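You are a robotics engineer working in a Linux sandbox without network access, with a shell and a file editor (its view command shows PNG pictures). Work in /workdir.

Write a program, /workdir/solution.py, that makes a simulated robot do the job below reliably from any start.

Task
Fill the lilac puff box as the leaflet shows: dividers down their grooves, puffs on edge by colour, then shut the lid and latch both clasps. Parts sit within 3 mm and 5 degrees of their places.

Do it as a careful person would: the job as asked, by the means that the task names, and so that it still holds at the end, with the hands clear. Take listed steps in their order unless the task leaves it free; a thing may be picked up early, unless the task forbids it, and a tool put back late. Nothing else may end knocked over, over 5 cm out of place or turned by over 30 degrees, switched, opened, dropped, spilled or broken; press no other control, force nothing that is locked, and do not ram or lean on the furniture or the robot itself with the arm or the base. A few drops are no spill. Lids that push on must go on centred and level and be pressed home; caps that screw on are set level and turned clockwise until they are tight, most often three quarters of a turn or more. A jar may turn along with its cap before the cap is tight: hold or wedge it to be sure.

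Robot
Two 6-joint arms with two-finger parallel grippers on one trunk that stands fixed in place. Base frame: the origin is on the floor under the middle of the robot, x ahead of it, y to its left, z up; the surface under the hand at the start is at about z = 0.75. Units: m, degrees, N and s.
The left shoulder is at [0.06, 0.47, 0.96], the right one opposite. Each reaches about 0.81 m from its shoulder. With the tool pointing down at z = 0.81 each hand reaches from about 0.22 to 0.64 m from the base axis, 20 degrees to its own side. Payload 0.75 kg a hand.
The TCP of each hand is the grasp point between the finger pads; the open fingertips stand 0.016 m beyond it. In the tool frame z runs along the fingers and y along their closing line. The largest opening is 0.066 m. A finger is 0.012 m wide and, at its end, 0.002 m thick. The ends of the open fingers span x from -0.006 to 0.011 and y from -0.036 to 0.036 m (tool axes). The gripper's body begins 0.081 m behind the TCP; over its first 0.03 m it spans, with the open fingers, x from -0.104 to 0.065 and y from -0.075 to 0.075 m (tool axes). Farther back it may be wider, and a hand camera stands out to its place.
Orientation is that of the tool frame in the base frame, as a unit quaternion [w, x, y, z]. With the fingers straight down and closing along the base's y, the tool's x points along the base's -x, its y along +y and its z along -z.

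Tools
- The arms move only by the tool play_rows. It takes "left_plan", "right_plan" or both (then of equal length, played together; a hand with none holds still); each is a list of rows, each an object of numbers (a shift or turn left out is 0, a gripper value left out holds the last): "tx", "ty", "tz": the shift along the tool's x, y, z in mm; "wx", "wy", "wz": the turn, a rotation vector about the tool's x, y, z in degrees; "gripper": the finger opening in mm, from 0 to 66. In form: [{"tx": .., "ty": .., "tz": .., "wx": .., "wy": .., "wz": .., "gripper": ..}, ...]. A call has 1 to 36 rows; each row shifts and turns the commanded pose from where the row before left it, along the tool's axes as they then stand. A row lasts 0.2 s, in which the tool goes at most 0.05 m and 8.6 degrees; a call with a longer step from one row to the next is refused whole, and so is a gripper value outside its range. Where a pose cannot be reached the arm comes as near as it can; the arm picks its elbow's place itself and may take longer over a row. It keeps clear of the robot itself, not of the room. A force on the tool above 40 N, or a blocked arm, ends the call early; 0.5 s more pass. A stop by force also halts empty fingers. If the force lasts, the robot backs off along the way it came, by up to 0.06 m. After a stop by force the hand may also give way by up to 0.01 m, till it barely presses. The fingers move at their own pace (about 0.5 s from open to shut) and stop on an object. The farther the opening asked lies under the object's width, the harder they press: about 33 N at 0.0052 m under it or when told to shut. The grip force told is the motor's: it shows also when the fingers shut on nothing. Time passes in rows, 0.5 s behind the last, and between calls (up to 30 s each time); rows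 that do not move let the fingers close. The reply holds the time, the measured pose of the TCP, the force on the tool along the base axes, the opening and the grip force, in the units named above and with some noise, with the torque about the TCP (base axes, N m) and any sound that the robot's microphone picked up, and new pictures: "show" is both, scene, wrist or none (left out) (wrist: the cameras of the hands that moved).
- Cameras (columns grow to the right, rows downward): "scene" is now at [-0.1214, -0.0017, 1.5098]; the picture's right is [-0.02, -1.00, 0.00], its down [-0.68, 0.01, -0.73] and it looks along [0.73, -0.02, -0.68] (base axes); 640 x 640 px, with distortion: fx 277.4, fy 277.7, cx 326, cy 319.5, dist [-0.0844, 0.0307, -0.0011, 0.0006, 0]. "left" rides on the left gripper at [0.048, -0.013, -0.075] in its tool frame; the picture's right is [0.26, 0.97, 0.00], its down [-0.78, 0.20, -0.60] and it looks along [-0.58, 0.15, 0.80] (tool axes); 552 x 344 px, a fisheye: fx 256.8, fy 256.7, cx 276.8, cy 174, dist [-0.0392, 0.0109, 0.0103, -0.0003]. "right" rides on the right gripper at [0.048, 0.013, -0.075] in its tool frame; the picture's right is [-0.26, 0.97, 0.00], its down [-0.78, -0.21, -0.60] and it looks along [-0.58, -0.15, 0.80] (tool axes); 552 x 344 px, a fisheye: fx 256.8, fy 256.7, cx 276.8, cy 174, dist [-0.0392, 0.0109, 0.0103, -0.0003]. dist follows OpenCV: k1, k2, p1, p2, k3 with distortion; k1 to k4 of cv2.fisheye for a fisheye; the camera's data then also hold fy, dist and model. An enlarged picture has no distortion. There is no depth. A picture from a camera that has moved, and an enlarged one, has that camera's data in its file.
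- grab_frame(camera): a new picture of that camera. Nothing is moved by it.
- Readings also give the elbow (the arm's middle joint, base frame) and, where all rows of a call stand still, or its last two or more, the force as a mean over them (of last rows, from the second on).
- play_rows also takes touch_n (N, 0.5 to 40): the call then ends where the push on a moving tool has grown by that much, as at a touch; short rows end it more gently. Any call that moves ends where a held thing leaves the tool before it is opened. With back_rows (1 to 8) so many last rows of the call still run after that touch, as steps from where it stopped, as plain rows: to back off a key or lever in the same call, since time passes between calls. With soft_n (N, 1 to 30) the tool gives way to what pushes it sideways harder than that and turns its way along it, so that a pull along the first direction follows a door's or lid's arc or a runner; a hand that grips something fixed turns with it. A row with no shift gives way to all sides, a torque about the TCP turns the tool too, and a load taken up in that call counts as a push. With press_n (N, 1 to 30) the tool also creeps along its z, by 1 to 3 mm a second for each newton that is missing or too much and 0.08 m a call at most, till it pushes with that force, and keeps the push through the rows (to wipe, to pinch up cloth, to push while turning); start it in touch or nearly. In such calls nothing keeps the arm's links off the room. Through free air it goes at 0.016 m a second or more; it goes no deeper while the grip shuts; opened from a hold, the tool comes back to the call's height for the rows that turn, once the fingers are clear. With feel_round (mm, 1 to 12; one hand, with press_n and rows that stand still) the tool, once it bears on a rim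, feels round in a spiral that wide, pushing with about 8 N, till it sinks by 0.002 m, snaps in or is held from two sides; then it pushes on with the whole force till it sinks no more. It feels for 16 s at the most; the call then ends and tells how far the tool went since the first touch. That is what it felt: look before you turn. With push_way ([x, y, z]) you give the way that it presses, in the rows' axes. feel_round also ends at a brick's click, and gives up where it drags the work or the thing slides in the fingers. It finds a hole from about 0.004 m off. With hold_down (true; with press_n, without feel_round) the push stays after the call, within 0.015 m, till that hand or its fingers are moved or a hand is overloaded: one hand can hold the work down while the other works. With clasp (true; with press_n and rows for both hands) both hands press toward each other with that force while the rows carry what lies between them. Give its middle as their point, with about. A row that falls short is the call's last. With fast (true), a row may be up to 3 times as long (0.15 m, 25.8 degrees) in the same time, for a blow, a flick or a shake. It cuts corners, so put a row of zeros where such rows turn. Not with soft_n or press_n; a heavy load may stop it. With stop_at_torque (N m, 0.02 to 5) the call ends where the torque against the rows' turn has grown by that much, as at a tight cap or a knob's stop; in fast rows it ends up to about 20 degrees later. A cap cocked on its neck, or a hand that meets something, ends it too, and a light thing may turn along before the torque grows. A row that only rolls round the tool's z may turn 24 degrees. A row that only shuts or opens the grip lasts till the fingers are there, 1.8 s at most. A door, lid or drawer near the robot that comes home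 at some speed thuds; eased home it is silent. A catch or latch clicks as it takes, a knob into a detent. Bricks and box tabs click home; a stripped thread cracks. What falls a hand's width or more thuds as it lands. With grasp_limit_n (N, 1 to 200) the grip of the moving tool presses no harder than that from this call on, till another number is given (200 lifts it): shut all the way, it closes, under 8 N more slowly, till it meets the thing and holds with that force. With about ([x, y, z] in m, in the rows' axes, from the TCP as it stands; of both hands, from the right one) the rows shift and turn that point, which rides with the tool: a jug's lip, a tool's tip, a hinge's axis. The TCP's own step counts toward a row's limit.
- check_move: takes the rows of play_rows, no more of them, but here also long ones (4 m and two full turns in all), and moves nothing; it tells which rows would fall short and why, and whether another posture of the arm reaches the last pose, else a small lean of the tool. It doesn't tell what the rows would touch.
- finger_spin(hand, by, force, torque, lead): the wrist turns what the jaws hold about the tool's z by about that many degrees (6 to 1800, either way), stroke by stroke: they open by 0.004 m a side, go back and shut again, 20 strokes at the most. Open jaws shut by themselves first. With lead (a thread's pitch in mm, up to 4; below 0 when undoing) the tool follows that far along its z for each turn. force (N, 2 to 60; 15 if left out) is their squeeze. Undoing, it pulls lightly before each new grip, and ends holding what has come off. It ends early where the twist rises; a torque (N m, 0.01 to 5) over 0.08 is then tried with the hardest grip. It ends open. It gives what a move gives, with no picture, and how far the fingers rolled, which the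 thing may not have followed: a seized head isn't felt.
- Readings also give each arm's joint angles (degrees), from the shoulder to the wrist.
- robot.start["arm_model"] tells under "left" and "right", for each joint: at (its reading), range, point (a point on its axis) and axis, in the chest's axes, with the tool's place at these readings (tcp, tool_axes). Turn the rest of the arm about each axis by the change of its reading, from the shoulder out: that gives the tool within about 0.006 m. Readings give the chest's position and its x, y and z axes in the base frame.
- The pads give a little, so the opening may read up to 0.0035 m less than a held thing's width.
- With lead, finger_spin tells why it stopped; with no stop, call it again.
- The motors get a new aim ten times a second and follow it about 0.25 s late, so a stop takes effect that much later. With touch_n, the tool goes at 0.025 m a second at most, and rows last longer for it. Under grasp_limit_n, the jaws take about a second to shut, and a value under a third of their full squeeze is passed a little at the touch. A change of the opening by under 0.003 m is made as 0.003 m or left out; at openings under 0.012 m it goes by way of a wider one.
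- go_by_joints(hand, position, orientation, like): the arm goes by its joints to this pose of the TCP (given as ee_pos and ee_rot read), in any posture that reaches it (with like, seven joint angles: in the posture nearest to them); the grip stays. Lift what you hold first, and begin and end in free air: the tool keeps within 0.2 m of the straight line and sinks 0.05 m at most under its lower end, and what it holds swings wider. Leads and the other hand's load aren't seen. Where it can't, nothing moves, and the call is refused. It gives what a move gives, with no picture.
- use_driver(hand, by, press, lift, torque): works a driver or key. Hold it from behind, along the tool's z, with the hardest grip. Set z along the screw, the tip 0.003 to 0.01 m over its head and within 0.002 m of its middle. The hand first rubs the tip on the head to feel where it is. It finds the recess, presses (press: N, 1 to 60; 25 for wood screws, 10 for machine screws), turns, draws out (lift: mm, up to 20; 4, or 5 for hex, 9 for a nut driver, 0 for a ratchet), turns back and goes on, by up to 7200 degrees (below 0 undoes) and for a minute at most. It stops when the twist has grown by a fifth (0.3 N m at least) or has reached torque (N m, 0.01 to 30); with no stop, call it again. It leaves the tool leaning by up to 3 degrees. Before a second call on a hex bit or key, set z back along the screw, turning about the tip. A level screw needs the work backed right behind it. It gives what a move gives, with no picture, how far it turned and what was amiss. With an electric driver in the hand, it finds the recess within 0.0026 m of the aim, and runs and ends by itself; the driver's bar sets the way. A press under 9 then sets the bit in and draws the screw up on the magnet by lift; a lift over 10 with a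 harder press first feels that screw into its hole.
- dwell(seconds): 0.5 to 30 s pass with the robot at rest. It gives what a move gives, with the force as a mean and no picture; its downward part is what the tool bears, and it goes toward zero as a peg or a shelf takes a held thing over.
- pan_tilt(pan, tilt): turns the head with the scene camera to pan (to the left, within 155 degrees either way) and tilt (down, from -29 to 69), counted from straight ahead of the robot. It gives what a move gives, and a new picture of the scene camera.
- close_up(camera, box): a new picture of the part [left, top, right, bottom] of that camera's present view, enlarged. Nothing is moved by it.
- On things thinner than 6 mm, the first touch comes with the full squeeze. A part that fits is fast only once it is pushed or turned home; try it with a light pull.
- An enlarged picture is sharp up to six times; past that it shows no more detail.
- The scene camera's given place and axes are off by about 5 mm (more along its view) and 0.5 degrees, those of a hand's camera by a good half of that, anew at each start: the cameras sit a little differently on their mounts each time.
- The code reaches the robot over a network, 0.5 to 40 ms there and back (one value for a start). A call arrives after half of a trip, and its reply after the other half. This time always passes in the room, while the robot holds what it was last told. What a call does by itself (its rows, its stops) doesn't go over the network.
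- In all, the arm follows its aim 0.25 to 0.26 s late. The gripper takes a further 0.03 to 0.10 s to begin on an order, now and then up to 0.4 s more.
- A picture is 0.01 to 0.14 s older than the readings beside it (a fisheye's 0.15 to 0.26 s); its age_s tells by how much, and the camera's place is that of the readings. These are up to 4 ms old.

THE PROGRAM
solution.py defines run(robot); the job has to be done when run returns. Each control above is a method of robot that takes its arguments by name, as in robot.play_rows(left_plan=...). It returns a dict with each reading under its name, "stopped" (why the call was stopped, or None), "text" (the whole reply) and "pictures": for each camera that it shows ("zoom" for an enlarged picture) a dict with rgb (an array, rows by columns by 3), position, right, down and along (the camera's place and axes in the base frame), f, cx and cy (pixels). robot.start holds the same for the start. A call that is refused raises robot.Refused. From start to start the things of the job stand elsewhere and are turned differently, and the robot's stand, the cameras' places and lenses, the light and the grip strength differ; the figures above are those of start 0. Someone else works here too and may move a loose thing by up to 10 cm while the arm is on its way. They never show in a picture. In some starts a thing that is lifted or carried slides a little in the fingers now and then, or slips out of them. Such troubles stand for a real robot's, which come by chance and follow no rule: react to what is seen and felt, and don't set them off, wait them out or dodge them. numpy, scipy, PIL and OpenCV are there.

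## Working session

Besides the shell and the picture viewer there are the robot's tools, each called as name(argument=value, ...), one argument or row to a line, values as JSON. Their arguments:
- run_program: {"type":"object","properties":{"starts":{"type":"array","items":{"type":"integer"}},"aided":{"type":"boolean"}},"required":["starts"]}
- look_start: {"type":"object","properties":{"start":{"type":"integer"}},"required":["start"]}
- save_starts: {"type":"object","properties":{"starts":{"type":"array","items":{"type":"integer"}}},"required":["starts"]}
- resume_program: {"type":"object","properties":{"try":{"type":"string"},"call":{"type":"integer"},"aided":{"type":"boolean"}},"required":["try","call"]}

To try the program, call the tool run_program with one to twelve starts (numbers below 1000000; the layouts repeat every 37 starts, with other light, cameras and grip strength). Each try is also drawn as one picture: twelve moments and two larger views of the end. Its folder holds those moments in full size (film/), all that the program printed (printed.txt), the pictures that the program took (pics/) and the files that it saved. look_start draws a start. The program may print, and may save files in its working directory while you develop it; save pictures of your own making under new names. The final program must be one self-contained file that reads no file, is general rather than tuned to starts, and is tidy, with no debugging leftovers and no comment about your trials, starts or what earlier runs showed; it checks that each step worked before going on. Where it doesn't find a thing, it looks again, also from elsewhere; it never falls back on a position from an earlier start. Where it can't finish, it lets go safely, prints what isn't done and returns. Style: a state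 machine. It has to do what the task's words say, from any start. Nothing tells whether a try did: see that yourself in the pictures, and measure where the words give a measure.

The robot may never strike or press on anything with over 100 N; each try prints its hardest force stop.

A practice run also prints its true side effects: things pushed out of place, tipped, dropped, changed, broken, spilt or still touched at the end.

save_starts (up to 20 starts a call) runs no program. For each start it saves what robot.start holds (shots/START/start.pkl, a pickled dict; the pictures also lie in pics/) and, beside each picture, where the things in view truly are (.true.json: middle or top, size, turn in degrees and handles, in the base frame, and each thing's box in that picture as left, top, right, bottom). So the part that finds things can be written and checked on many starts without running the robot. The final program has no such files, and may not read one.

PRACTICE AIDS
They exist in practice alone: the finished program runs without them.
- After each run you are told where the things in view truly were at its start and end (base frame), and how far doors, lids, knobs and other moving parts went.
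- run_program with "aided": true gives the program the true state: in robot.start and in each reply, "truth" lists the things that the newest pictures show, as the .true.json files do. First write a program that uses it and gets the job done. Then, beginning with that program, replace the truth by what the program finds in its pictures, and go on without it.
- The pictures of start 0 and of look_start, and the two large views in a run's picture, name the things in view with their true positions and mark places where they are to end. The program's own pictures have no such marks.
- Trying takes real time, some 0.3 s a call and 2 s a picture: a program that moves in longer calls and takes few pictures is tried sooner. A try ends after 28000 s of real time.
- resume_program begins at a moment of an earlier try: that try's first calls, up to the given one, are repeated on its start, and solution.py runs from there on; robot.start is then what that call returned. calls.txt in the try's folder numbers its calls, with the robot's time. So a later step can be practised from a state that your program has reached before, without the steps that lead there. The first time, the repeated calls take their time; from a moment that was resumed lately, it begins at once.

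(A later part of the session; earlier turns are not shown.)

```bash
cd /workdir && cat src/geo.py src/track.py
```

```text
from collections import Counter
from functools import cached_property

import cv2
import numpy as np
from scipy.optimize import linear_sum_assignment
from scipy.spatial.transform import Rotation as Rot

# ---------------------------------------------------------------- rigid motions

def rot(axis, degrees):
    return Rot.from_euler(axis, degrees, degrees=True).as_matrix()


def pose(R=np.eye(3), p=(0, 0, 0)):
    T = np.eye(4)
    T[:3, :3] = R
    T[:3, 3] = p
    return T


def shift(x=0.0, y=0.0, z=0.0):
    return pose(p=(x, y, z))


def turn(axis, degrees):
    return pose(rot(axis, degrees))


def inv(T):
    return pose(T[:3, :3].T, -T[:3, :3].T @ T[:3, 3])


def apply(T, points):
    return np.asarray(points, float) @ T[:3, :3].T + T[:3, 3]


def from_vec(v):
    """Pose from three shifts (m) and a rotation vector (rad)."""
    return pose(Rot.from_rotvec(v[3:6]).as_matrix(), v[:3])


def to_vec(T):
    return np.r_[T[:3, 3], Rot.from_matrix(T[:3, :3]).as_rotvec()]


def yaw_of(T):
    return float(np.degrees(np.arctan2(-T[0, 1], T[1, 1])))


def flat_pose(x, y, z, yaw):
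    return pose(rot('z', yaw), (x, y, z))


def unit(v):
    v = np.asarray(v, float)
    return v / np.linalg.norm(v, axis=-1, keepdims=True)


DOWN = pose(np.diag([-1.0, 1.0, -1.0]))

# ---------------------------------------------------------------- arm kinematics

SIDE = {'left': 1.0, 'right': -1.0}
UPPER_ARM = (0.05955, 0.3)
FOREARM = 0.3
HAND = 0.1998
JOINT_LOW = np.radians([-175, -104, 2, -175, -105, -175])
JOINT_HIGH = np.radians([175, 70, 178, 175, 126, 175])
TIP = shift(0.0038, 0, 0.0164)
HAND_OUTLINE = np.array([(x, s * y, z) for x, y in ((0.025, 0.075), (-0.03, 0.075), (0.07, 0.02), (-0.104, 0.02))
                         for s in (-1, 1) for z in (-0.081, -0.111)])
STAND_EDGE = (0.15, 0.9)


def shoulder(name):
    return np.array([0.06, 0.47 * SIDE[name], 0.96])


def forward(name, q):
    c, s = np.cos(q), np.sin(q)
    rz = lambda i: np.array([[c[i], -s[i], 0], [s[i], c[i], 0], [0, 0, 1]])
    ry = lambda i: np.array([[c[i], 0, s[i]], [0, 1, 0], [-s[i], 0, c[i]]])
    upper = rz(0) @ ry(1)
    fore = upper @ ry(2)
    tool = fore @ rz(3) @ ry(4) @ rz(5)
    p = shoulder(name) + upper @ [UPPER_ARM[0], 0, UPPER_ARM[1]] + FOREARM * fore[:, 2] + HAND * tool[:, 2]
    return pose(tool, p)


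def wrist_reach(name, T):
    return float(np.linalg.norm(T[:3, 3] - HAND * T[:3, 2] - shoulder(name)))


def inverse(name, T):
    """Joint angles (elbow up, wrist bent down) for a tool pose, or None."""
    w = T[:3, 3] - HAND * T[:3, 2] - shoulder(name)
    upper, bend = np.hypot(*UPPER_ARM), np.arctan2(*UPPER_ARM)
    r, d = np.hypot(w[0], w[1]), np.linalg.norm(w)
    c = (d * d - upper ** 2 - FOREARM ** 2) / (2 * upper * FOREARM)
    if abs(c) > 1:
        return None
    elbow = np.arccos(c)
    q = np.zeros(6)
    q[0] = np.arctan2(w[1], w[0])
    q[1] = np.arctan2(r, w[2]) - np.arctan2(FOREARM * np.sin(elbow), upper + FOREARM * c) - bend
    q[2] = elbow + bend
    M = (rot('z', np.degrees(q[0])) @ rot('y', np.degrees(q[1] + q[2]))).T @ T[:3, :3]
    q[3] = np.arctan2(M[1, 2], M[0, 2])
    q[4] = np.arccos(np.clip(M[2, 2], -1, 1))
    q[5] = np.arctan2(M[2, 1], -M[2, 0])
    return q if np.all(q > JOINT_LOW) and np.all(q < JOINT_HIGH) else None


def reaches(name, *poses):
    """Whether an arm gets to all of these tool poses with ease, its hand clear of the robot's stand."""
    for T in poses:
        q, hand = inverse(name, T), apply(T, HAND_OUTLINE)
        if q is None or wrist_reach(name, T) > 0.591 or np.any(np.minimum(q - JOINT_LOW, JOINT_HIGH - q) < 0.07):
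            return False
        if np.any((hand[:, 0] < STAND_EDGE[0]) & (hand[:, 2] < STAND_EDGE[1])):
            return False
    return True


def hand_at(T, tilt=0.0):
    """The tool pose with the fingertips at a frame's origin, closing along its y, the wrist leaning toward its -x."""
    return T @ turn('y', -tilt) @ DOWN @ inv(TIP)

# ---------------------------------------------------------------- pictures

class View:
    """A picture with its camera model; T is the camera's pose as the robot reads it."""

    def __init__(self, picture, cast=None):
        self.cast = cast
        self.rgb = picture['rgb']
        self.h, self.w = self.rgb.shape[:2]
        axes = np.column_stack([picture[k] for k in ('right', 'down', 'along')])
        u, _, vt = np.linalg.svd(axes)
        self.T = pose(u @ vt, picture['position'])
        self.f = np.array([picture['f'], picture.get('fy', picture['f'])], float)
        self.c = np.array([picture['cx'], picture['cy']], float)
        self.model = picture.get('model')
        self.dist = np.array(picture.get('dist', ()), float)

    def distort(self, xy):
        r2 = np.sum(xy * xy, -1, keepdims=True)
        k = self.dist
        if self.model == 'fisheye':
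            r = np.sqrt(r2) + 1e-12
            t = np.arctan(r)
            return xy / r * t * (1 + t * t * (k[0] + t * t * (k[1] + t * t * (k[2] + t * t * k[3]))))
        if self.model and len(k):
            x, y = xy[..., :1], xy[..., 1:]
            skew = np.concatenate([2 * k[2] * x * y + k[3] * (r2 + 2 * x * x),
                                   k[2] * (r2 + 2 * y * y) + 2 * k[3] * x * y], -1)
            return xy * (1 + r2 * (k[0] + r2 * (k[1] + r2 * k[4]))) + skew
        return xy

    def pixels(self, points):
        """Pixels of points that are given in the camera's own frame."""
        points = np.asarray(points, float)
        return self.distort(points[..., :2] / np.maximum(points[..., 2:], 1e-3)) * self.f + self.c

    def project(self, points):
        return self.pixels(apply(inv(self.T), points))

    def rays(self, uv):
        """Directions of pixels in the camera's own frame."""
        want = (np.asarray(uv, float) - self.c) / self.f
        xy = want.copy()
        if self.model:
            for _ in range(30):
                gain = 1 + np.sum(xy * xy, -1, keepdims=True) if self.model == 'fisheye' else 1
                xy = xy + (want - self.distort(xy)) * np.sqrt(gain)
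        return np.concatenate([xy, np.ones_like(xy[..., :1])], -1)

    def on_plane(self, uv, z):
        d = self.rays(uv) @ self.T[:3, :3].T
        return self.T[:3, 3] + d * (z - self.T[2, 3]) / d[..., 2:]

    @cached_property
    def smooth(self):
        return cv2.GaussianBlur(self.rgb.astype(np.float32), (0, 0), 0.7)

    @cached_property
    def white(self):
        """The colour of the pale table top."""
        rgb = self.smooth[::4, ::4].reshape(-1, 3) + 1
        top = rgb.max(1)
        pale = rgb[rgb.min(1) > 0.8 * top]
        pale = pale if len(pale) > 100 else rgb
        pale = pale[pale.max(1) >= np.percentile(pale.max(1), 60)]
        if self.cast is not None:
            return self.cast * np.median(pale[:, 1]) / self.cast[1]
        blue = pale[:, 2] / pale[:, 1]
        return np.median(pale[blue <= np.percentile(blue, 60)], 0)

    @cached_property
    def grey(self):
        """Brightness, with the table at 1."""
        return (self.smooth / self.white).max(2)

    @cached_property
    def hidden(self):
        """Where the black robot covers the picture."""
        rgb = self.smooth / self.white
        dark = (self.grey < 0.42) & (self.grey - rgb.min(2) < 0.2 * self.grey + 0.03)
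        dark = cv2.morphologyEx(dark.astype(np.uint8), cv2.MORPH_OPEN, np.ones((5, 5), np.uint8))
        return cv2.dilate(dark, np.ones((5, 5), np.uint8)) > 0

    @cached_property
    def logs(self):
        return np.log(self.smooth / self.white + 0.025).astype(np.float32)

    @cached_property
    def hue(self):
        """Logarithms of red and of blue over green, zero on the table."""
        return self.logs[..., [0, 2]] - self.logs[..., 1:2]

    @cached_property
    def tint(self):
        return np.where(self.hidden[..., None], np.float32('nan'), self.hue)

    @cached_property
    def shade(self):
        shade = np.log(self.grey + 0.025).astype(np.float32)
        shade[self.hidden] = np.nan
        return shade

    @cached_property
    def lilac(self):
        return np.ascontiguousarray(self.tint[..., 1])

    @cached_property
    def plastic(self):
        """The lilac tint, unknown on things of a strong colour."""
        strong = (np.linalg.norm(self.hue - np.float32([0.04, 0.1]), axis=2) > 0.27).astype(np.uint8)
        strong = cv2.dilate(cv2.morphologyEx(strong, cv2.MORPH_OPEN, np.ones((3, 3), np.uint8)), np.ones((5, 5), np.uint8))
        return np.where(strong > 0, np.float32('nan'), self.lilac)

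    @cached_property
    def wood(self):
        return self.tint[..., 0] - self.tint[..., 1]

# ---------------------------------------------------------------- fitting line models to pictures

RANDOM = np.random.default_rng(0)


def sample(image, uv, border=np.nan):
    uv = np.asarray(uv, np.float32)
    flat = uv.reshape(uv.shape[0], -1, 2)
    out = cv2.remap(image, flat[..., 0], flat[..., 1], cv2.INTER_LINEAR,
                    borderMode=cv2.BORDER_CONSTANT, borderValue=(border,) * 4)
    return out.reshape(uv.shape[:-1] + image.shape[2:])


def line_points(a, b, spacing):
    """Points along a straight piece, each with the piece's direction."""
    a, b = np.asarray(a, float), np.asarray(b, float)
    n = max(1, int(round(np.linalg.norm(b - a) / spacing)))
    s = (np.arange(n)[:, None] + 0.5) / n
    return np.hstack([a + s * (b - a), np.tile(unit(b - a), (n, 1))])


def profiles(view, image, points, tangents, reach, step=0.5, along=2.0):
    """Picture values across model lines (camera frame): pixels, normals, offsets, values."""
    uv = view.pixels(points)
    t = unit(view.pixels(points + 1e-4 * tangents) - uv + 1e-9)
    n = np.column_stack([-t[:, 1], t[:, 0]])
    offsets = np.arange(-reach, reach + step / 2, step)
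    grid = uv[:, None] + offsets[None, :, None] * n[:, None]
    values = np.mean([sample(image, grid + s * along * t[:, None]) for s in (-1, -0.5, 0, 0.5, 1)], 0)
    return uv, n, offsets, values


def window_mean(values, offsets, low, high):
    """Means of each profile over [offset + low, offset + high]; low and high are per profile."""
    step = offsets[1] - offsets[0]
    bad = np.isnan(values)
    stack = np.dstack([np.cumsum(np.where(bad, 0, values), 1), np.cumsum(bad, 1)]).astype(np.float32)
    rows = np.arange(len(values))[:, None] + np.zeros(len(offsets))

    def at(d):
        return sample(stack, np.dstack([np.arange(len(offsets)) - 0.5 + d[:, None] / step, rows]))

    total = at(high) - at(low)
    return np.where(total[..., 1] < 0.01, total[..., 0] * step / (high - low)[:, None], np.nan)


def find_ridges(view, image, T, lines, width, reach, faint):
    """How well a bright line shows at each distance from the model's lines."""
    points, tangents = apply(T, lines[:, :3]), lines[:, 3:6] @ T[:3, :3].T
    w = np.clip(width * view.f[0] / np.maximum(points[:, 2], 0.02), 1.5, 30)
    side = np.maximum(w / 2, 1.5)
    uv, n, offsets, values = profiles(view, image, points, tangents, np.ceil(reach + w.max() + 3))
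    middle = window_mean(values, offsets, -w / 2, w / 2)
    before = window_mean(values, offsets, -w / 2 - side, -w / 2)
    after = window_mean(values, offsets, w / 2, w / 2 + side)
    score = np.sqrt(np.clip(middle - before, 0, None) * np.clip(middle - after, 0, None))
    return evidence(lines, uv, n, score[:, np.abs(offsets) <= reach] / faint)


def find_steps(view, image, T, lines, reach, faint):
    """How much the value rises toward the side that columns 6 to 8 name; of colours, how much they differ."""
    points, tangents = apply(T, lines[:, :3]), lines[:, 3:6] @ T[:3, :3].T
    uv, n, offsets, values = profiles(view, image, points, tangents, np.ceil(reach + 5))
    w = np.full(len(points), 2.0)
    rises = [window_mean(v, offsets, 0 * w, w) - window_mean(v, offsets, -w, 0 * w)
             for v in np.atleast_3d(values).transpose(2, 0, 1)]
    if image.ndim == 3:
        score = np.linalg.norm(rises, axis=0)
    else:
        inward = view.pixels(points + 1e-4 * lines[:, 6:9] @ T[:3, :3].T) - uv
        score = rises[0] * np.sign(np.sum(inward * n, 1))[:, None]
    return evidence(lines, uv, n, score[:, np.abs(offsets) <= reach] / faint)


def evidence(lines, uv, n, score):
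    """A row for each model point in view: the point, its pixel, its normal, then scores by half pixels."""
    rows = np.column_stack([lines[:, :3], uv, n, np.clip(np.nan_to_num(score), 0, None)])
    return rows[np.isfinite(score[:, score.shape[1] // 2])]


def best_peaks(rows):
    """A row for each model point: the point, the pixel of its best peak, the normal, a weight."""
    score = rows[:, 7:]
    offsets = (np.arange(score.shape[1]) - score.shape[1] // 2) / 2
    inner = score[:, 1:-1]
    peak = (inner >= score[:, :-2]) & (inner > score[:, 2:])
    k = np.argmax(peak * inner * (1 - 0.3 * (offsets[1:-1] / offsets[-1]) ** 2), 1) + 1
    i = np.arange(len(score))
    a, b, c = score[i, k - 1], score[i, k], score[i, k + 1]
    found = peak[i, k - 1] & (b > 1)
    place = found * (offsets[k] + 0.25 * (a - c) / np.minimum(a - 2 * b + c, -1e-9))
    return np.column_stack([rows[:, :3], rows[:, 3:5] + place[:, None] * rows[:, 5:7], rows[:, 5:7],
                            found * np.clip(b / 4, 0, 1)])


def misses(view, T, found):
    return np.sum((view.pixels(apply(T, found[:, :3])) - found[:, 3:5]) * found[:, 5:7], 1)


def slopes(function, x):
    value = function(x)
    return value, np.stack([(function(x + 1e-6 * e) - value) / 1e-6 for e in np.eye(len(x))], -1)


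def draw_steps(J, sigma, spread, count):
    """Random steps, the first of them zero, that move a model's pixels by about spread."""
    cover = np.linalg.inv(J.T @ J * (3 / len(J) / spread ** 2) + np.diag(1 / sigma ** 2))
    steps = RANDOM.normal(size=(count, len(sigma))) @ np.linalg.cholesky(cover).T
    steps[0] = 0
    return steps


class Fit:
    """Fits numbers x, known to within sigma, so that a model at place(x) meets its edges in a view."""

    def __init__(self, view, edges, place, sigma, reach, start=None):
        self.view, self.edges, self.place, self.sigma = view, edges, place, sigma
        self.x = np.zeros(len(sigma)) if start is None else start
        while reach > 4:
            self.scan(reach)
            reach = np.ceil(reach / 2.5)
        for reach in (4, 3, 2.5):
            self.refine(reach)
        self.T = place(self.x)
        self.met = (np.abs(misses(view, self.T, self.found)) < 1.0) & (self.found[:, 7] > 0)
        self.count = int(self.met.sum())
        self.share = self.count / max(len(self.found), 1)

    def scan(self, reach):
        """Draws ever closer rounds of trials that gather the most edge strength."""
        rows = self.edges(self.view, self.place(self.x), reach)
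        if len(rows) < 6:
            return
        J = slopes(lambda x: misses(self.view, self.place(x), rows), self.x)[1]
        strength = np.clip(rows[:, 7:] / 4, 0, 1).astype(np.float32)
        middle, step = strength.shape[1] // 2, np.zeros(len(self.x))
        for spread in reach * np.array([0.5, 0.5, 0.3, 0.2, 0.1, 0.05]):
            scores = cv2.GaussianBlur(strength, (0, 0), 0.5 + spread / 3, sigmaY=1e-3)
            scores[:, [0, -1]] = 0
            trials = step + draw_steps(J, self.sigma, spread, 1500)
            at = np.clip(np.rint(2 * trials @ J.T).astype(int) + middle, 0, 2 * middle)
            gathered = scores[np.arange(len(J)), at].sum(1)
            step = trials[np.argmax(gathered - 0.3 * np.sum(((self.x + trials) / self.sigma) ** 2, 1))]
        self.x = self.x + step

    def refine(self, reach):
        self.found = found = best_peaks(self.edges(self.view, self.place(self.x), reach))
        prior = 1 / (2 * self.sigma) ** 2
        for _ in range(3):
            r, J = slopes(lambda x: misses(self.view, self.place(x), found), self.x)
            w = found[:, 7] / (1 + (r / (reach / 2.5)) ** 2) ** 2
            self.cover = np.linalg.inv(J.T @ (J * w[:, None]) + np.diag(prior))
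            self.x = self.x - self.cover @ (J.T @ (w * r) + prior * self.x)

    def doubt(self, function):
        """The largest standard error of a point that depends on the fitted numbers."""
        J = slopes(function, self.x)[1]
        return float(np.sqrt(np.linalg.eigvalsh(J @ self.cover @ J.T).max()))


def search(view, thing, place, sigma, count):
    """Draws trials of numbers x for the best cover of a thing's colour patch: x and a score up to 1."""
    colouring = np.nan_to_num(thing.colouring(view) - 0.5).astype(np.float32)
    x = np.zeros(len(sigma))
    for spread in (60, 30, 15, 8, 4):
        points, signs = thing.patch(inv(place(x))[:3, 3])
        uv, J = slopes(lambda x: view.pixels(apply(place(x), points)), x)
        near = np.all(np.abs(uv - [view.w / 2, view.h / 2]) < 0.6 * view.w, 1) & (apply(place(x), points)[:, 2] > 0.03)
        if near.sum() < 10:
            return x, 0.0
        steps = draw_steps(J[near].reshape(-1, len(x)), sigma, spread, count)
        blurred = cv2.GaussianBlur(colouring, (0, 0), 1 + spread / 15)
        scores = sample(blurred, uv[near] + np.tensordot(steps, J[near], (1, 2)), 0.0) @ signs[near]
        x = x + steps[np.argmax(scores - 0.001 * np.sum(((x + steps) / sigma) ** 2, 1))]
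    return x, scores.max()
```

```bash
cd /workdir && cat src/things.py
```

```text
# ---------------------------------------------------------------- the things, in their own frames

TABLE = 0.75
GROOVES = [0.088, 0.044, 0.0, -0.044, -0.088]
SEAT_HEIGHT = 0.031
RIM_HEIGHT = 0.058
CLASPS = [0.075, -0.075]
PUFF_RADIUS = 0.027
PUFF_TINTS = {'brown': (0.40, -0.21), 'purple': (0.28, 0.64), 'pink': (0.73, 0.23),
              'yellow': (0.20, -1.27), 'green': (-0.60, -0.44), 'blue': (-0.50, 0.30)}
RIBBON_WIDTH = 26
FACET = 22.5
LEAFLET_ORDER = ['brown', 'purple', 'pink', 'yellow', 'green', 'blue']
PLACES = [(colour, 0.11 - 0.044 * k + side) for k, colour in enumerate(LEAFLET_ORDER) for side in (0.0088, -0.0088)]
HINGE = shift(0.053, 0, 0.0582)


def edge_points(a, b, inward, spacing):
    side = line_points(a, b, spacing)
    return np.hstack([side, np.tile(inward, (len(side), 1))])


def frame_lines(half_x, half_y, z, gap, spacing):
    """The four straight sides of a level rectangle, with inward directions."""
    sides = [((s * half_x, gap - half_y, z), (s * half_x, half_y - gap, z), (-s, 0, 0)) for s in (-1, 1)]
    sides += [((gap - half_x, s * half_y, z), (half_x - gap, s * half_y, z), (0, -s, 0)) for s in (-1, 1)]
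    return np.vstack([edge_points(*side, spacing) for side in sides])


def moved_lines(T, lines):
    return np.hstack([apply(T, lines[:, :3])] + [lines[:, k:k + 3] @ T[:3, :3].T for k in range(3, lines.shape[1], 3)])


def lid_pose(angle):
    return HINGE @ turn('y', angle) @ inv(HINGE)


def stepped_outline(eye, steps):
    """The outline of a stack of slabs; steps are (half x, half y, z) of their edges."""
    lines = []
    for axis, s in ((0, -1), (0, 1), (1, -1), (1, 1)):
        step = max(steps, key=lambda e: (e[axis] - s * eye[axis]) / (eye[2] - e[2]))
        a, b, inward = np.array(step, float), np.array(step, float), np.zeros(3)
        a[axis] = b[axis] = s * step[axis]
        b[1 - axis] -= 0.004
        a[1 - axis] = -b[1 - axis]
        inward[axis] = -s
        lines.append(edge_points(a, b, inward, 0.006))
    return np.vstack(lines)


def hull_lines(eye, corners, spacing):
    """The outline of a convex body as the eye sees it, with inward directions."""
    rays = unit(corners - eye)
    axes = np.linalg.svd(rays.mean(0)[None])[2]
    seen = rays @ axes[1:].T / np.maximum(rays @ unit(rays.mean(0)), 0.05)[:, None]
    hull = corners[cv2.convexHull(seen.astype(np.float32), returnPoints=False)[:, 0]]
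    lines = np.vstack([line_points(a, b, spacing) for a, b in zip(hull, np.roll(hull, -1, 0))])
    return np.hstack([lines, unit(corners.mean(0) - lines[:, :3])])


def corners_of(xs, ys, zs):
    return np.array([(x, y, z) for x in xs for y in ys for z in zs], float)


def band_lines(eye, centre, count=48):
    """The part of a puff's dark band that faces the eye; the puff's axis is y."""
    a = np.linspace(0, 2 * np.pi, count, endpoint=False)
    out = np.column_stack([np.cos(a), 0 * a, np.sin(a)])
    points = centre + PUFF_RADIUS * out
    lines = np.hstack([points, np.column_stack([-np.sin(a), 0 * a, np.cos(a)])])
    return lines[np.sum(unit(eye - points) * out, 1) > 0.4]


PUFF_SHAPE = (0.0222, 0.0045, 0.008)


def puff_outline(eye, count=56):
    """Points, directions and inward normals of a puff's outline as the eye sees it."""
    flat, round_, half = PUFF_SHAPE
    sight = unit(-eye)
    u = unit(np.cross(sight, [1e-3, 1, 0]))
    a = np.linspace(0, 2 * np.pi, 720, endpoint=False)[:, None]
    across = np.cos(a) * u + np.sin(a) * np.cross(sight, u)
    n = across
    for _ in range(4):
        stretched = n * [round_, half, round_]
        points = flat * unit(n * [1, 0, 1] + 1e-9) + unit(stretched) * [round_, half, round_]
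        size = np.sum(points * across, 1) / (np.linalg.norm(eye) + points @ sight)
        n = unit(across - size[:, None] * sight)
    seen = (points - eye) / ((points - eye) @ sight)[:, None]
    run = np.r_[0, np.cumsum(np.linalg.norm(np.diff(seen, axis=0), axis=1))]
    run = run / run[-1] + 1.5 * a[:, 0] / (2 * np.pi)
    at = np.linspace(0, run[-1], count, endpoint=False)
    points, n = (np.column_stack([np.interp(at, run, c) for c in v.T]) for v in (points, n))
    return np.hstack([points, unit(np.cross(n, points - eye)), -n])


class Divider:
    name = 'divider'
    grip_force, thinnest, thickest = 200, 0.0005, 0.004
    play = np.r_[0.002, 0.0003, 0.0015, np.radians([0.5, 1.5, 0.4])]
    half = np.array([0.0465, 0.00115, 0.027])

    def form(self, x):
        return from_vec(x)

    def edges(self, view, T, reach):
        eye, (x, y, z) = inv(T)[:3, 3], self.half
        s = np.sign(eye[1])
        sides = [((0.005 - x, d, z), (x - 0.005, d, z), 0.003) for d in (-y, y)]
        sides += [((0.002 - x, s * y, -z), (x - 0.002, s * y, -z), 0.003)]
        for end in (-x, x):
            sides.append(((end, s * y, 0.002 - z), (end, s * y, z - 0.005), 0.002))
            if eye[0] / end > 1.1:
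                sides.append(((end, -s * y, 0.002 - z), (end, -s * y, z - 0.005), 0.002))
                sides.append(((end, -y / 3, -z), (end, y / 3, -z), 0.0002))
        lines = np.vstack([line_points(*side) for side in sides])
        return find_steps(view, np.dstack([3 * view.tint, view.shade]), T, lines, reach, 0.04)


class Puff:
    """A foam disc whose axis is y; a grip makes it thinner."""
    grip_force, thinnest, thickest = 200, 0.005, 0.018
    play = np.r_[0.002, 0.0007, 0.002, np.radians([1.5, 0.01, 1.5]), 0.1]

    def __init__(self, colour):
        self.colour, self.name, self.squash = colour, colour + ' puff', 1.0

    def form(self, x):
        return from_vec(x) @ np.diag([1, self.squash + x[6], 1, 1])

    def likeness(self, view):
        want = np.float32(PUFF_TINTS[self.colour])
        size = np.linalg.norm(want)
        along, across = view.hue @ want / size, view.hue @ (want[::-1] * np.float32([1, -1])) / size
        return (np.minimum(along, size) - np.minimum(np.abs(across), 0.5)) / size

    def edges(self, view, T, reach):
        eye = np.linalg.inv(T)[:3, 3]
        outline = find_steps(view, self.likeness(view), T, puff_outline(eye), reach, 0.05)
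        band = find_ridges(view, -view.logs.max(2), T, band_lines(eye, np.zeros(3), 72), 0.002, reach, 0.08)
        return np.vstack([outline, band])

    def ribbon(self, view, T):
        """The angle about the axis at which the ribbon breaks the dark band, or None."""
        eye = inv(T)[:3, 3]
        angles = np.degrees(np.arctan2(eye[0], eye[2])) + np.arange(-52, 45, 0.5)
        a, y = np.radians(angles), np.array([[-0.55], [-0.4], [0.4], [0.55], [-0.1], [0.0], [0.1]])
        r = PUFF_SHAPE[0] + PUFF_SHAPE[1] * np.sqrt(1 - y * y)
        rim = np.dstack([r * np.sin(a), PUFF_SHAPE[2] * self.squash * y + 0 * a, r * np.cos(a)])
        strip = sample(view.logs.max(2), view.pixels(apply(T, rim)))
        plain = np.nan_to_num(0.5 - np.clip((strip[:4].mean(0) - strip[4:].mean(0)) / 0.45, 0, 1))
        scores = np.convolve(plain, np.ones(2 * RIBBON_WIDTH + 1))
        return angles[0] + (scores.argmax() - RIBBON_WIDTH) / 2 if scores.max() > 3 else None


def patch_of(outline, margin):
    """Points just inside and just outside an outline, with their signs."""
    points = [outline[::3, :3] + d * margin * outline[::3, 6:9] for d in (1, 3, -1, -3)]
    return np.vstack(points), np.repeat([1, 1, -1, -1], len(points[0])) / (2 * len(points[0]))


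def finger_lines(eye, opening):
    """The outline of both fingertips in the tool frame, with inward directions."""
    lines = []
    for s in (-1, 1):
        y = s * (opening / 2 - 0.00013)
        near, far = np.array([0.0088, y + s * 0.0017, 0.0164]), np.array([-0.0012, y, 0.0164])
        pieces = [(near, near + 0.026 * np.array([0.189, s * 0.459, -1]), (-1, 0, 0))]
        if s * (y - eye[1]) > 0.004:
            pieces += [(far, far + 0.026 * np.array([-0.354, s * 0.097, -1]), (0, s, 0)),
                       (far + [0.001, 0, 0], far + [0.009, 0, 0], (0, s, 0))]
        lines += [edge_points(a, b, inward, np.linalg.norm(b - a) / 12)[1:] for a, b, inward in pieces]
    return np.vstack(lines)


class Box:
    name = 'box'
    turns = range(-75, 76, 15)

    def __init__(self):
        self.pose, self.lid, self.dividers, self.puffs, self.latched = None, 180.0, set(), {}, set()
        rim, lid_rim = frame_lines(0.0489, 0.13315, 0.0565, 0.007, 0.004), frame_lines(0.0489, 0.1332, 0.06015, 0.007, 0.007)
        self.rim, self.lid_rim = (lines[self.plain(lines)] for lines in (rim, lid_rim))
        self.ribs = np.vstack([line_points((x, y + d, 0.005), (x, y + d, 0.045), 0.007)
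                               for x in (-0.0446, 0.0446) for y in GROOVES for d in (-0.003, 0.003)])

    @staticmethod
    def plain(lines):
        """Which points of a rim are clear of the catches and the hinges."""
        x, y = lines[:, 0], np.abs(lines[:, 1])
        catch = (x < -0.048) & (np.abs(y - 0.075) < 0.016)
        hinge = (x > 0.048) & ((y < 0.012) | (np.abs(y - 0.096) < 0.012))
        return ~catch & ~hinge

    def colouring(self, view):
        return np.clip(view.lilac / 0.09, 0, 1) * (np.abs(view.tint[..., 0] - 0.05) < 0.15)

    def patch(self, eye):
        body = stepped_outline(eye, [(0.05, 0.134, 0.0), (0.05, 0.134, 0.058)])
        if self.lid > 150:
            lid = stepped_outline(eye - [0.106, 0, 0], [(0.05, 0.134, 0.047), (0.05, 0.134, 0.058)])
            body = np.vstack([body[body[:, 6] >= 0], moved_lines(shift(0.106), lid[lid[:, 6] <= 0])])
        return patch_of(body, 0.006)

    def edges(self, view, T, reach):
        return (self.open_edges if self.lid else self.shut_edges)(view, T, reach)

    def sight_divider(self, view, camera, k):
        """Where a divider's top edge shows beside its groove at the rim's height, and the slope of that sight; or None."""
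        T = inv(camera) @ self.pose
        top = line_points((-0.04, GROOVES[k], RIM_HEIGHT), (0.02, GROOVES[k], RIM_HEIGHT), 0.003)
        reach = np.ceil(0.006 * view.f[0] / np.linalg.norm(apply(T, top[:, :3]).mean(0)))
        found = best_peaks(find_ridges(view, view.shade, T, top, 0.0023, reach, 0.04))
        eye, rays = inv(T)[:3, 3], view.rays(found[found[:, 7] > 0, 3:5]) @ T[:3, :3]
        slopes = -rays[:, 1] / rays[:, 2]
        if len(slopes) < 8:
            return None
        return float(np.median(eye[1] + slopes * (eye[2] - RIM_HEIGHT)) - GROOVES[k]), float(np.median(slopes))

    def clasp_front(self, view, camera, y):
        """How far out from the box's middle a yellow clasp stands, or None if none shows."""
        C = inv(self.pose) @ camera
        rays = view.rays(np.argwhere((view.hue[..., 1] < -0.5) & (view.grey > 0.2))[:, ::-1]) @ C[:3, :3].T
        points = C[:3, 3] + rays * (0.046 - C[2, 3]) / rays[:, 2:]
        out = -points[(np.abs(points[:, 1] - y) < 0.009) & (np.abs(points[:, 0] + 0.075) < 0.025), 0]
        return float(np.percentile(out, 99)) if len(out) > 100 else None

    def shut_edges(self, view, T, reach):
        corners = np.vstack([corners_of((-x, x), (-y, y), (z,)) for x, y, z in (
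            (0.0506, 0.131, 0), (0.048, 0.1338, 0), (0.0502, 0.1325, 0.0715), (0.0475, 0.1353, 0.0715))])
        beads = np.vstack([line_points((-0.0487, -0.125, z), (-0.0487, 0.125, z), 0.008) for z in (0.0565, 0.0694)])
        plain = np.where(np.isnan(view.plastic), np.float32('nan'), view.shade)
        return np.vstack([find_steps(view, view.plastic, T, hull_lines(inv(T)[:3, 3], corners, 0.005), reach, 0.02),
                          find_ridges(view, plain, T, beads, 0.003, reach, 0.02)])

    def open_edges(self, view, T, reach):
        eye = inv(T)[:3, 3]
        outside = np.sum((eye - self.rim[:, :3]) * -self.rim[:, 6:9], 1)
        grazing = np.abs(outside) < 0.25 * (eye[2] - 0.0565)
        lines = np.vstack([self.rim[~grazing], moved_lines(lid_pose(self.lid), self.lid_rim)])
        found = [find_ridges(view, view.plastic, T, lines, 0.0035, reach, 0.015)]
        if grazing.any():
            clean = self.rim[grazing]
            clean[:, 6:9] *= np.where(outside[grazing] > 0, -1, 1)[:, None]
            clean[:, :3] -= 0.00183 * clean[:, 6:9]
            found.append(find_steps(view, view.plastic, T, clean, reach, 0.012))
        sight = np.abs(eye - self.ribs[:, :3])
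        ribs = self.ribs[(sight[:, 1] < 0.7 * sight[:, 0]) & (sight[:, 0] > 0.3 * sight[:, 2])]
        if len(ribs) and view.f[0] / np.linalg.norm(eye) > 1200:
            found.append(find_ridges(view, view.plastic, T, ribs, 0.0018, reach, 0.012))
        if self.dividers:
            tops = [line_points((-0.036, GROOVES[k], 0.058), (0.036, GROOVES[k], 0.058), 0.012) for k in self.dividers]
            found.append(find_ridges(view, view.shade, T, np.vstack(tops), 0.0023, reach, 0.06))
        return np.vstack(found)


class Stand:
    """A stepped wooden plate with slots."""
    turns = range(-75, 91, 15)

    def __init__(self):
        self.pose, self.full = None, set(range(len(self.slots)))

    def colouring(self, view):
        strength = np.linalg.norm(view.tint, axis=2)
        return np.clip(np.maximum(view.wood / 0.25, strength / 0.2 - 1.5), 0, 1)

    def patch(self, eye):
        return patch_of(stepped_outline(eye, self.steps), 0.005)

    def edges(self, view, T, reach):
        plate = find_steps(view, view.wood, T, stepped_outline(inv(T)[:3, 3], self.steps), reach, 0.05)
        return np.vstack([plate, self.contents(view, T, reach)]) if self.full else plate


class Rack(Stand):
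    name = 'rack'
    steps = [(0.0695, 0.1093, 0.0), (0.0695, 0.1093, 0.008), (0.0595, 0.098, 0.02)]
    slots = [np.array([0.0, y, 0.035]) for y in (0.076, 0.038, 0.0, -0.038, -0.076)]

    def contents(self, view, T, reach):
        tops = [line_points(self.slots[k] + [-0.042, 0, 0.027], self.slots[k] + [0.042, 0, 0.027], 0.006)
                for k in self.full]
        return find_ridges(view, view.shade, T, np.vstack(tops), 0.002, reach, 0.06)


class Tray(Stand):
    name = 'tray'
    steps = [(0.1215, 0.1092, 0.0), (0.1215, 0.1092, 0.008), (0.1115, 0.099, 0.02)]
    slots = [np.array([x, y, 0.035]) for x in (-0.08, 0.0, 0.08) for y in (0.078, 0.026, -0.026, -0.078)]

    def contents(self, view, T, reach):
        bands = np.vstack([band_lines(inv(T)[:3, 3], self.slots[k], 36) for k in self.full])
        return find_ridges(view, -view.shade, T, bands[bands[:, 2] > 0.025], 0.003, reach, 0.08)

    def sort_colours(self, view, camera):
        """Tells each slot's colour from a picture of the full tray, two puffs to a colour."""
        T = inv(camera) @ self.pose
        tints = []
        for slot in self.slots:
            band = band_lines(inv(T)[:3, 3], slot)[:, :3]
            rim = band[band[:, 2] > 0.035]
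            uv = view.pixels(apply(T, np.vstack([rim + [0, d, 0] for d in (-0.004, 0.004)])))
            seen = sample(view.tint, uv[None])[0]
            seen = seen[np.isfinite(seen[:, 0])]
            tints.append(np.median(seen, 0) if len(seen) > 3 else (np.nan, np.nan))
        wanted = np.array([PUFF_TINTS[colour] for colour, _ in PLACES])
        cost = np.nan_to_num(np.linalg.norm(np.array(tints)[:, None] - wanted, axis=2), nan=0.5)
        self.colours = [PLACES[k][0] for k in linear_sum_assignment(cost)[1]]
        print('    colours',self.colours,cost[linear_sum_assignment(cost)])


def planar(x):
    return flat_pose(x[0], x[1], 0, np.degrees(x[2]))


def find_on_table(view, thing):
    """The thing's pose on the table from a picture of the head camera, or None."""
    xs, ys = np.arange(0.1, 0.8, 0.01), np.arange(-0.7, 0.7, 0.01)
    grid = np.dstack(np.meshgrid(xs, ys, indexing='ij') + (np.full((len(xs), len(ys)), TABLE + 0.02),))
    amount = cv2.GaussianBlur(np.nan_to_num(sample(thing.colouring(view), view.project(grid))), (0, 0), 5)
    trials = []
    for _ in range(3):
        centre = grid[np.unravel_index(amount.argmax(), amount.shape)]
        amount[np.linalg.norm(grid - centre, axis=2) < 0.17] = 0
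        for yaw in thing.turns:
            seed = flat_pose(centre[0], centre[1], TABLE, yaw)
            x, score = search(view, thing, lambda x: inv(view.T) @ seed @ planar(x), np.array([0.04, 0.03, 0.1]), 500)
            trials.append((score, seed @ planar(x)))
    best = None
    for score, seed in sorted(trials, key=lambda t: -t[0])[:4]:
        fit = Fit(view, thing.edges, lambda x: inv(view.T) @ seed @ planar(x) @ shift(z=x[3]),
                  np.array([0.01, 0.01, 0.05, 0.002]), 8)
        if score > 0.45 and fit.share > 0.2 and (best is None or fit.count > best[0]):
            best = fit.count, seed @ planar(fit.x)
```

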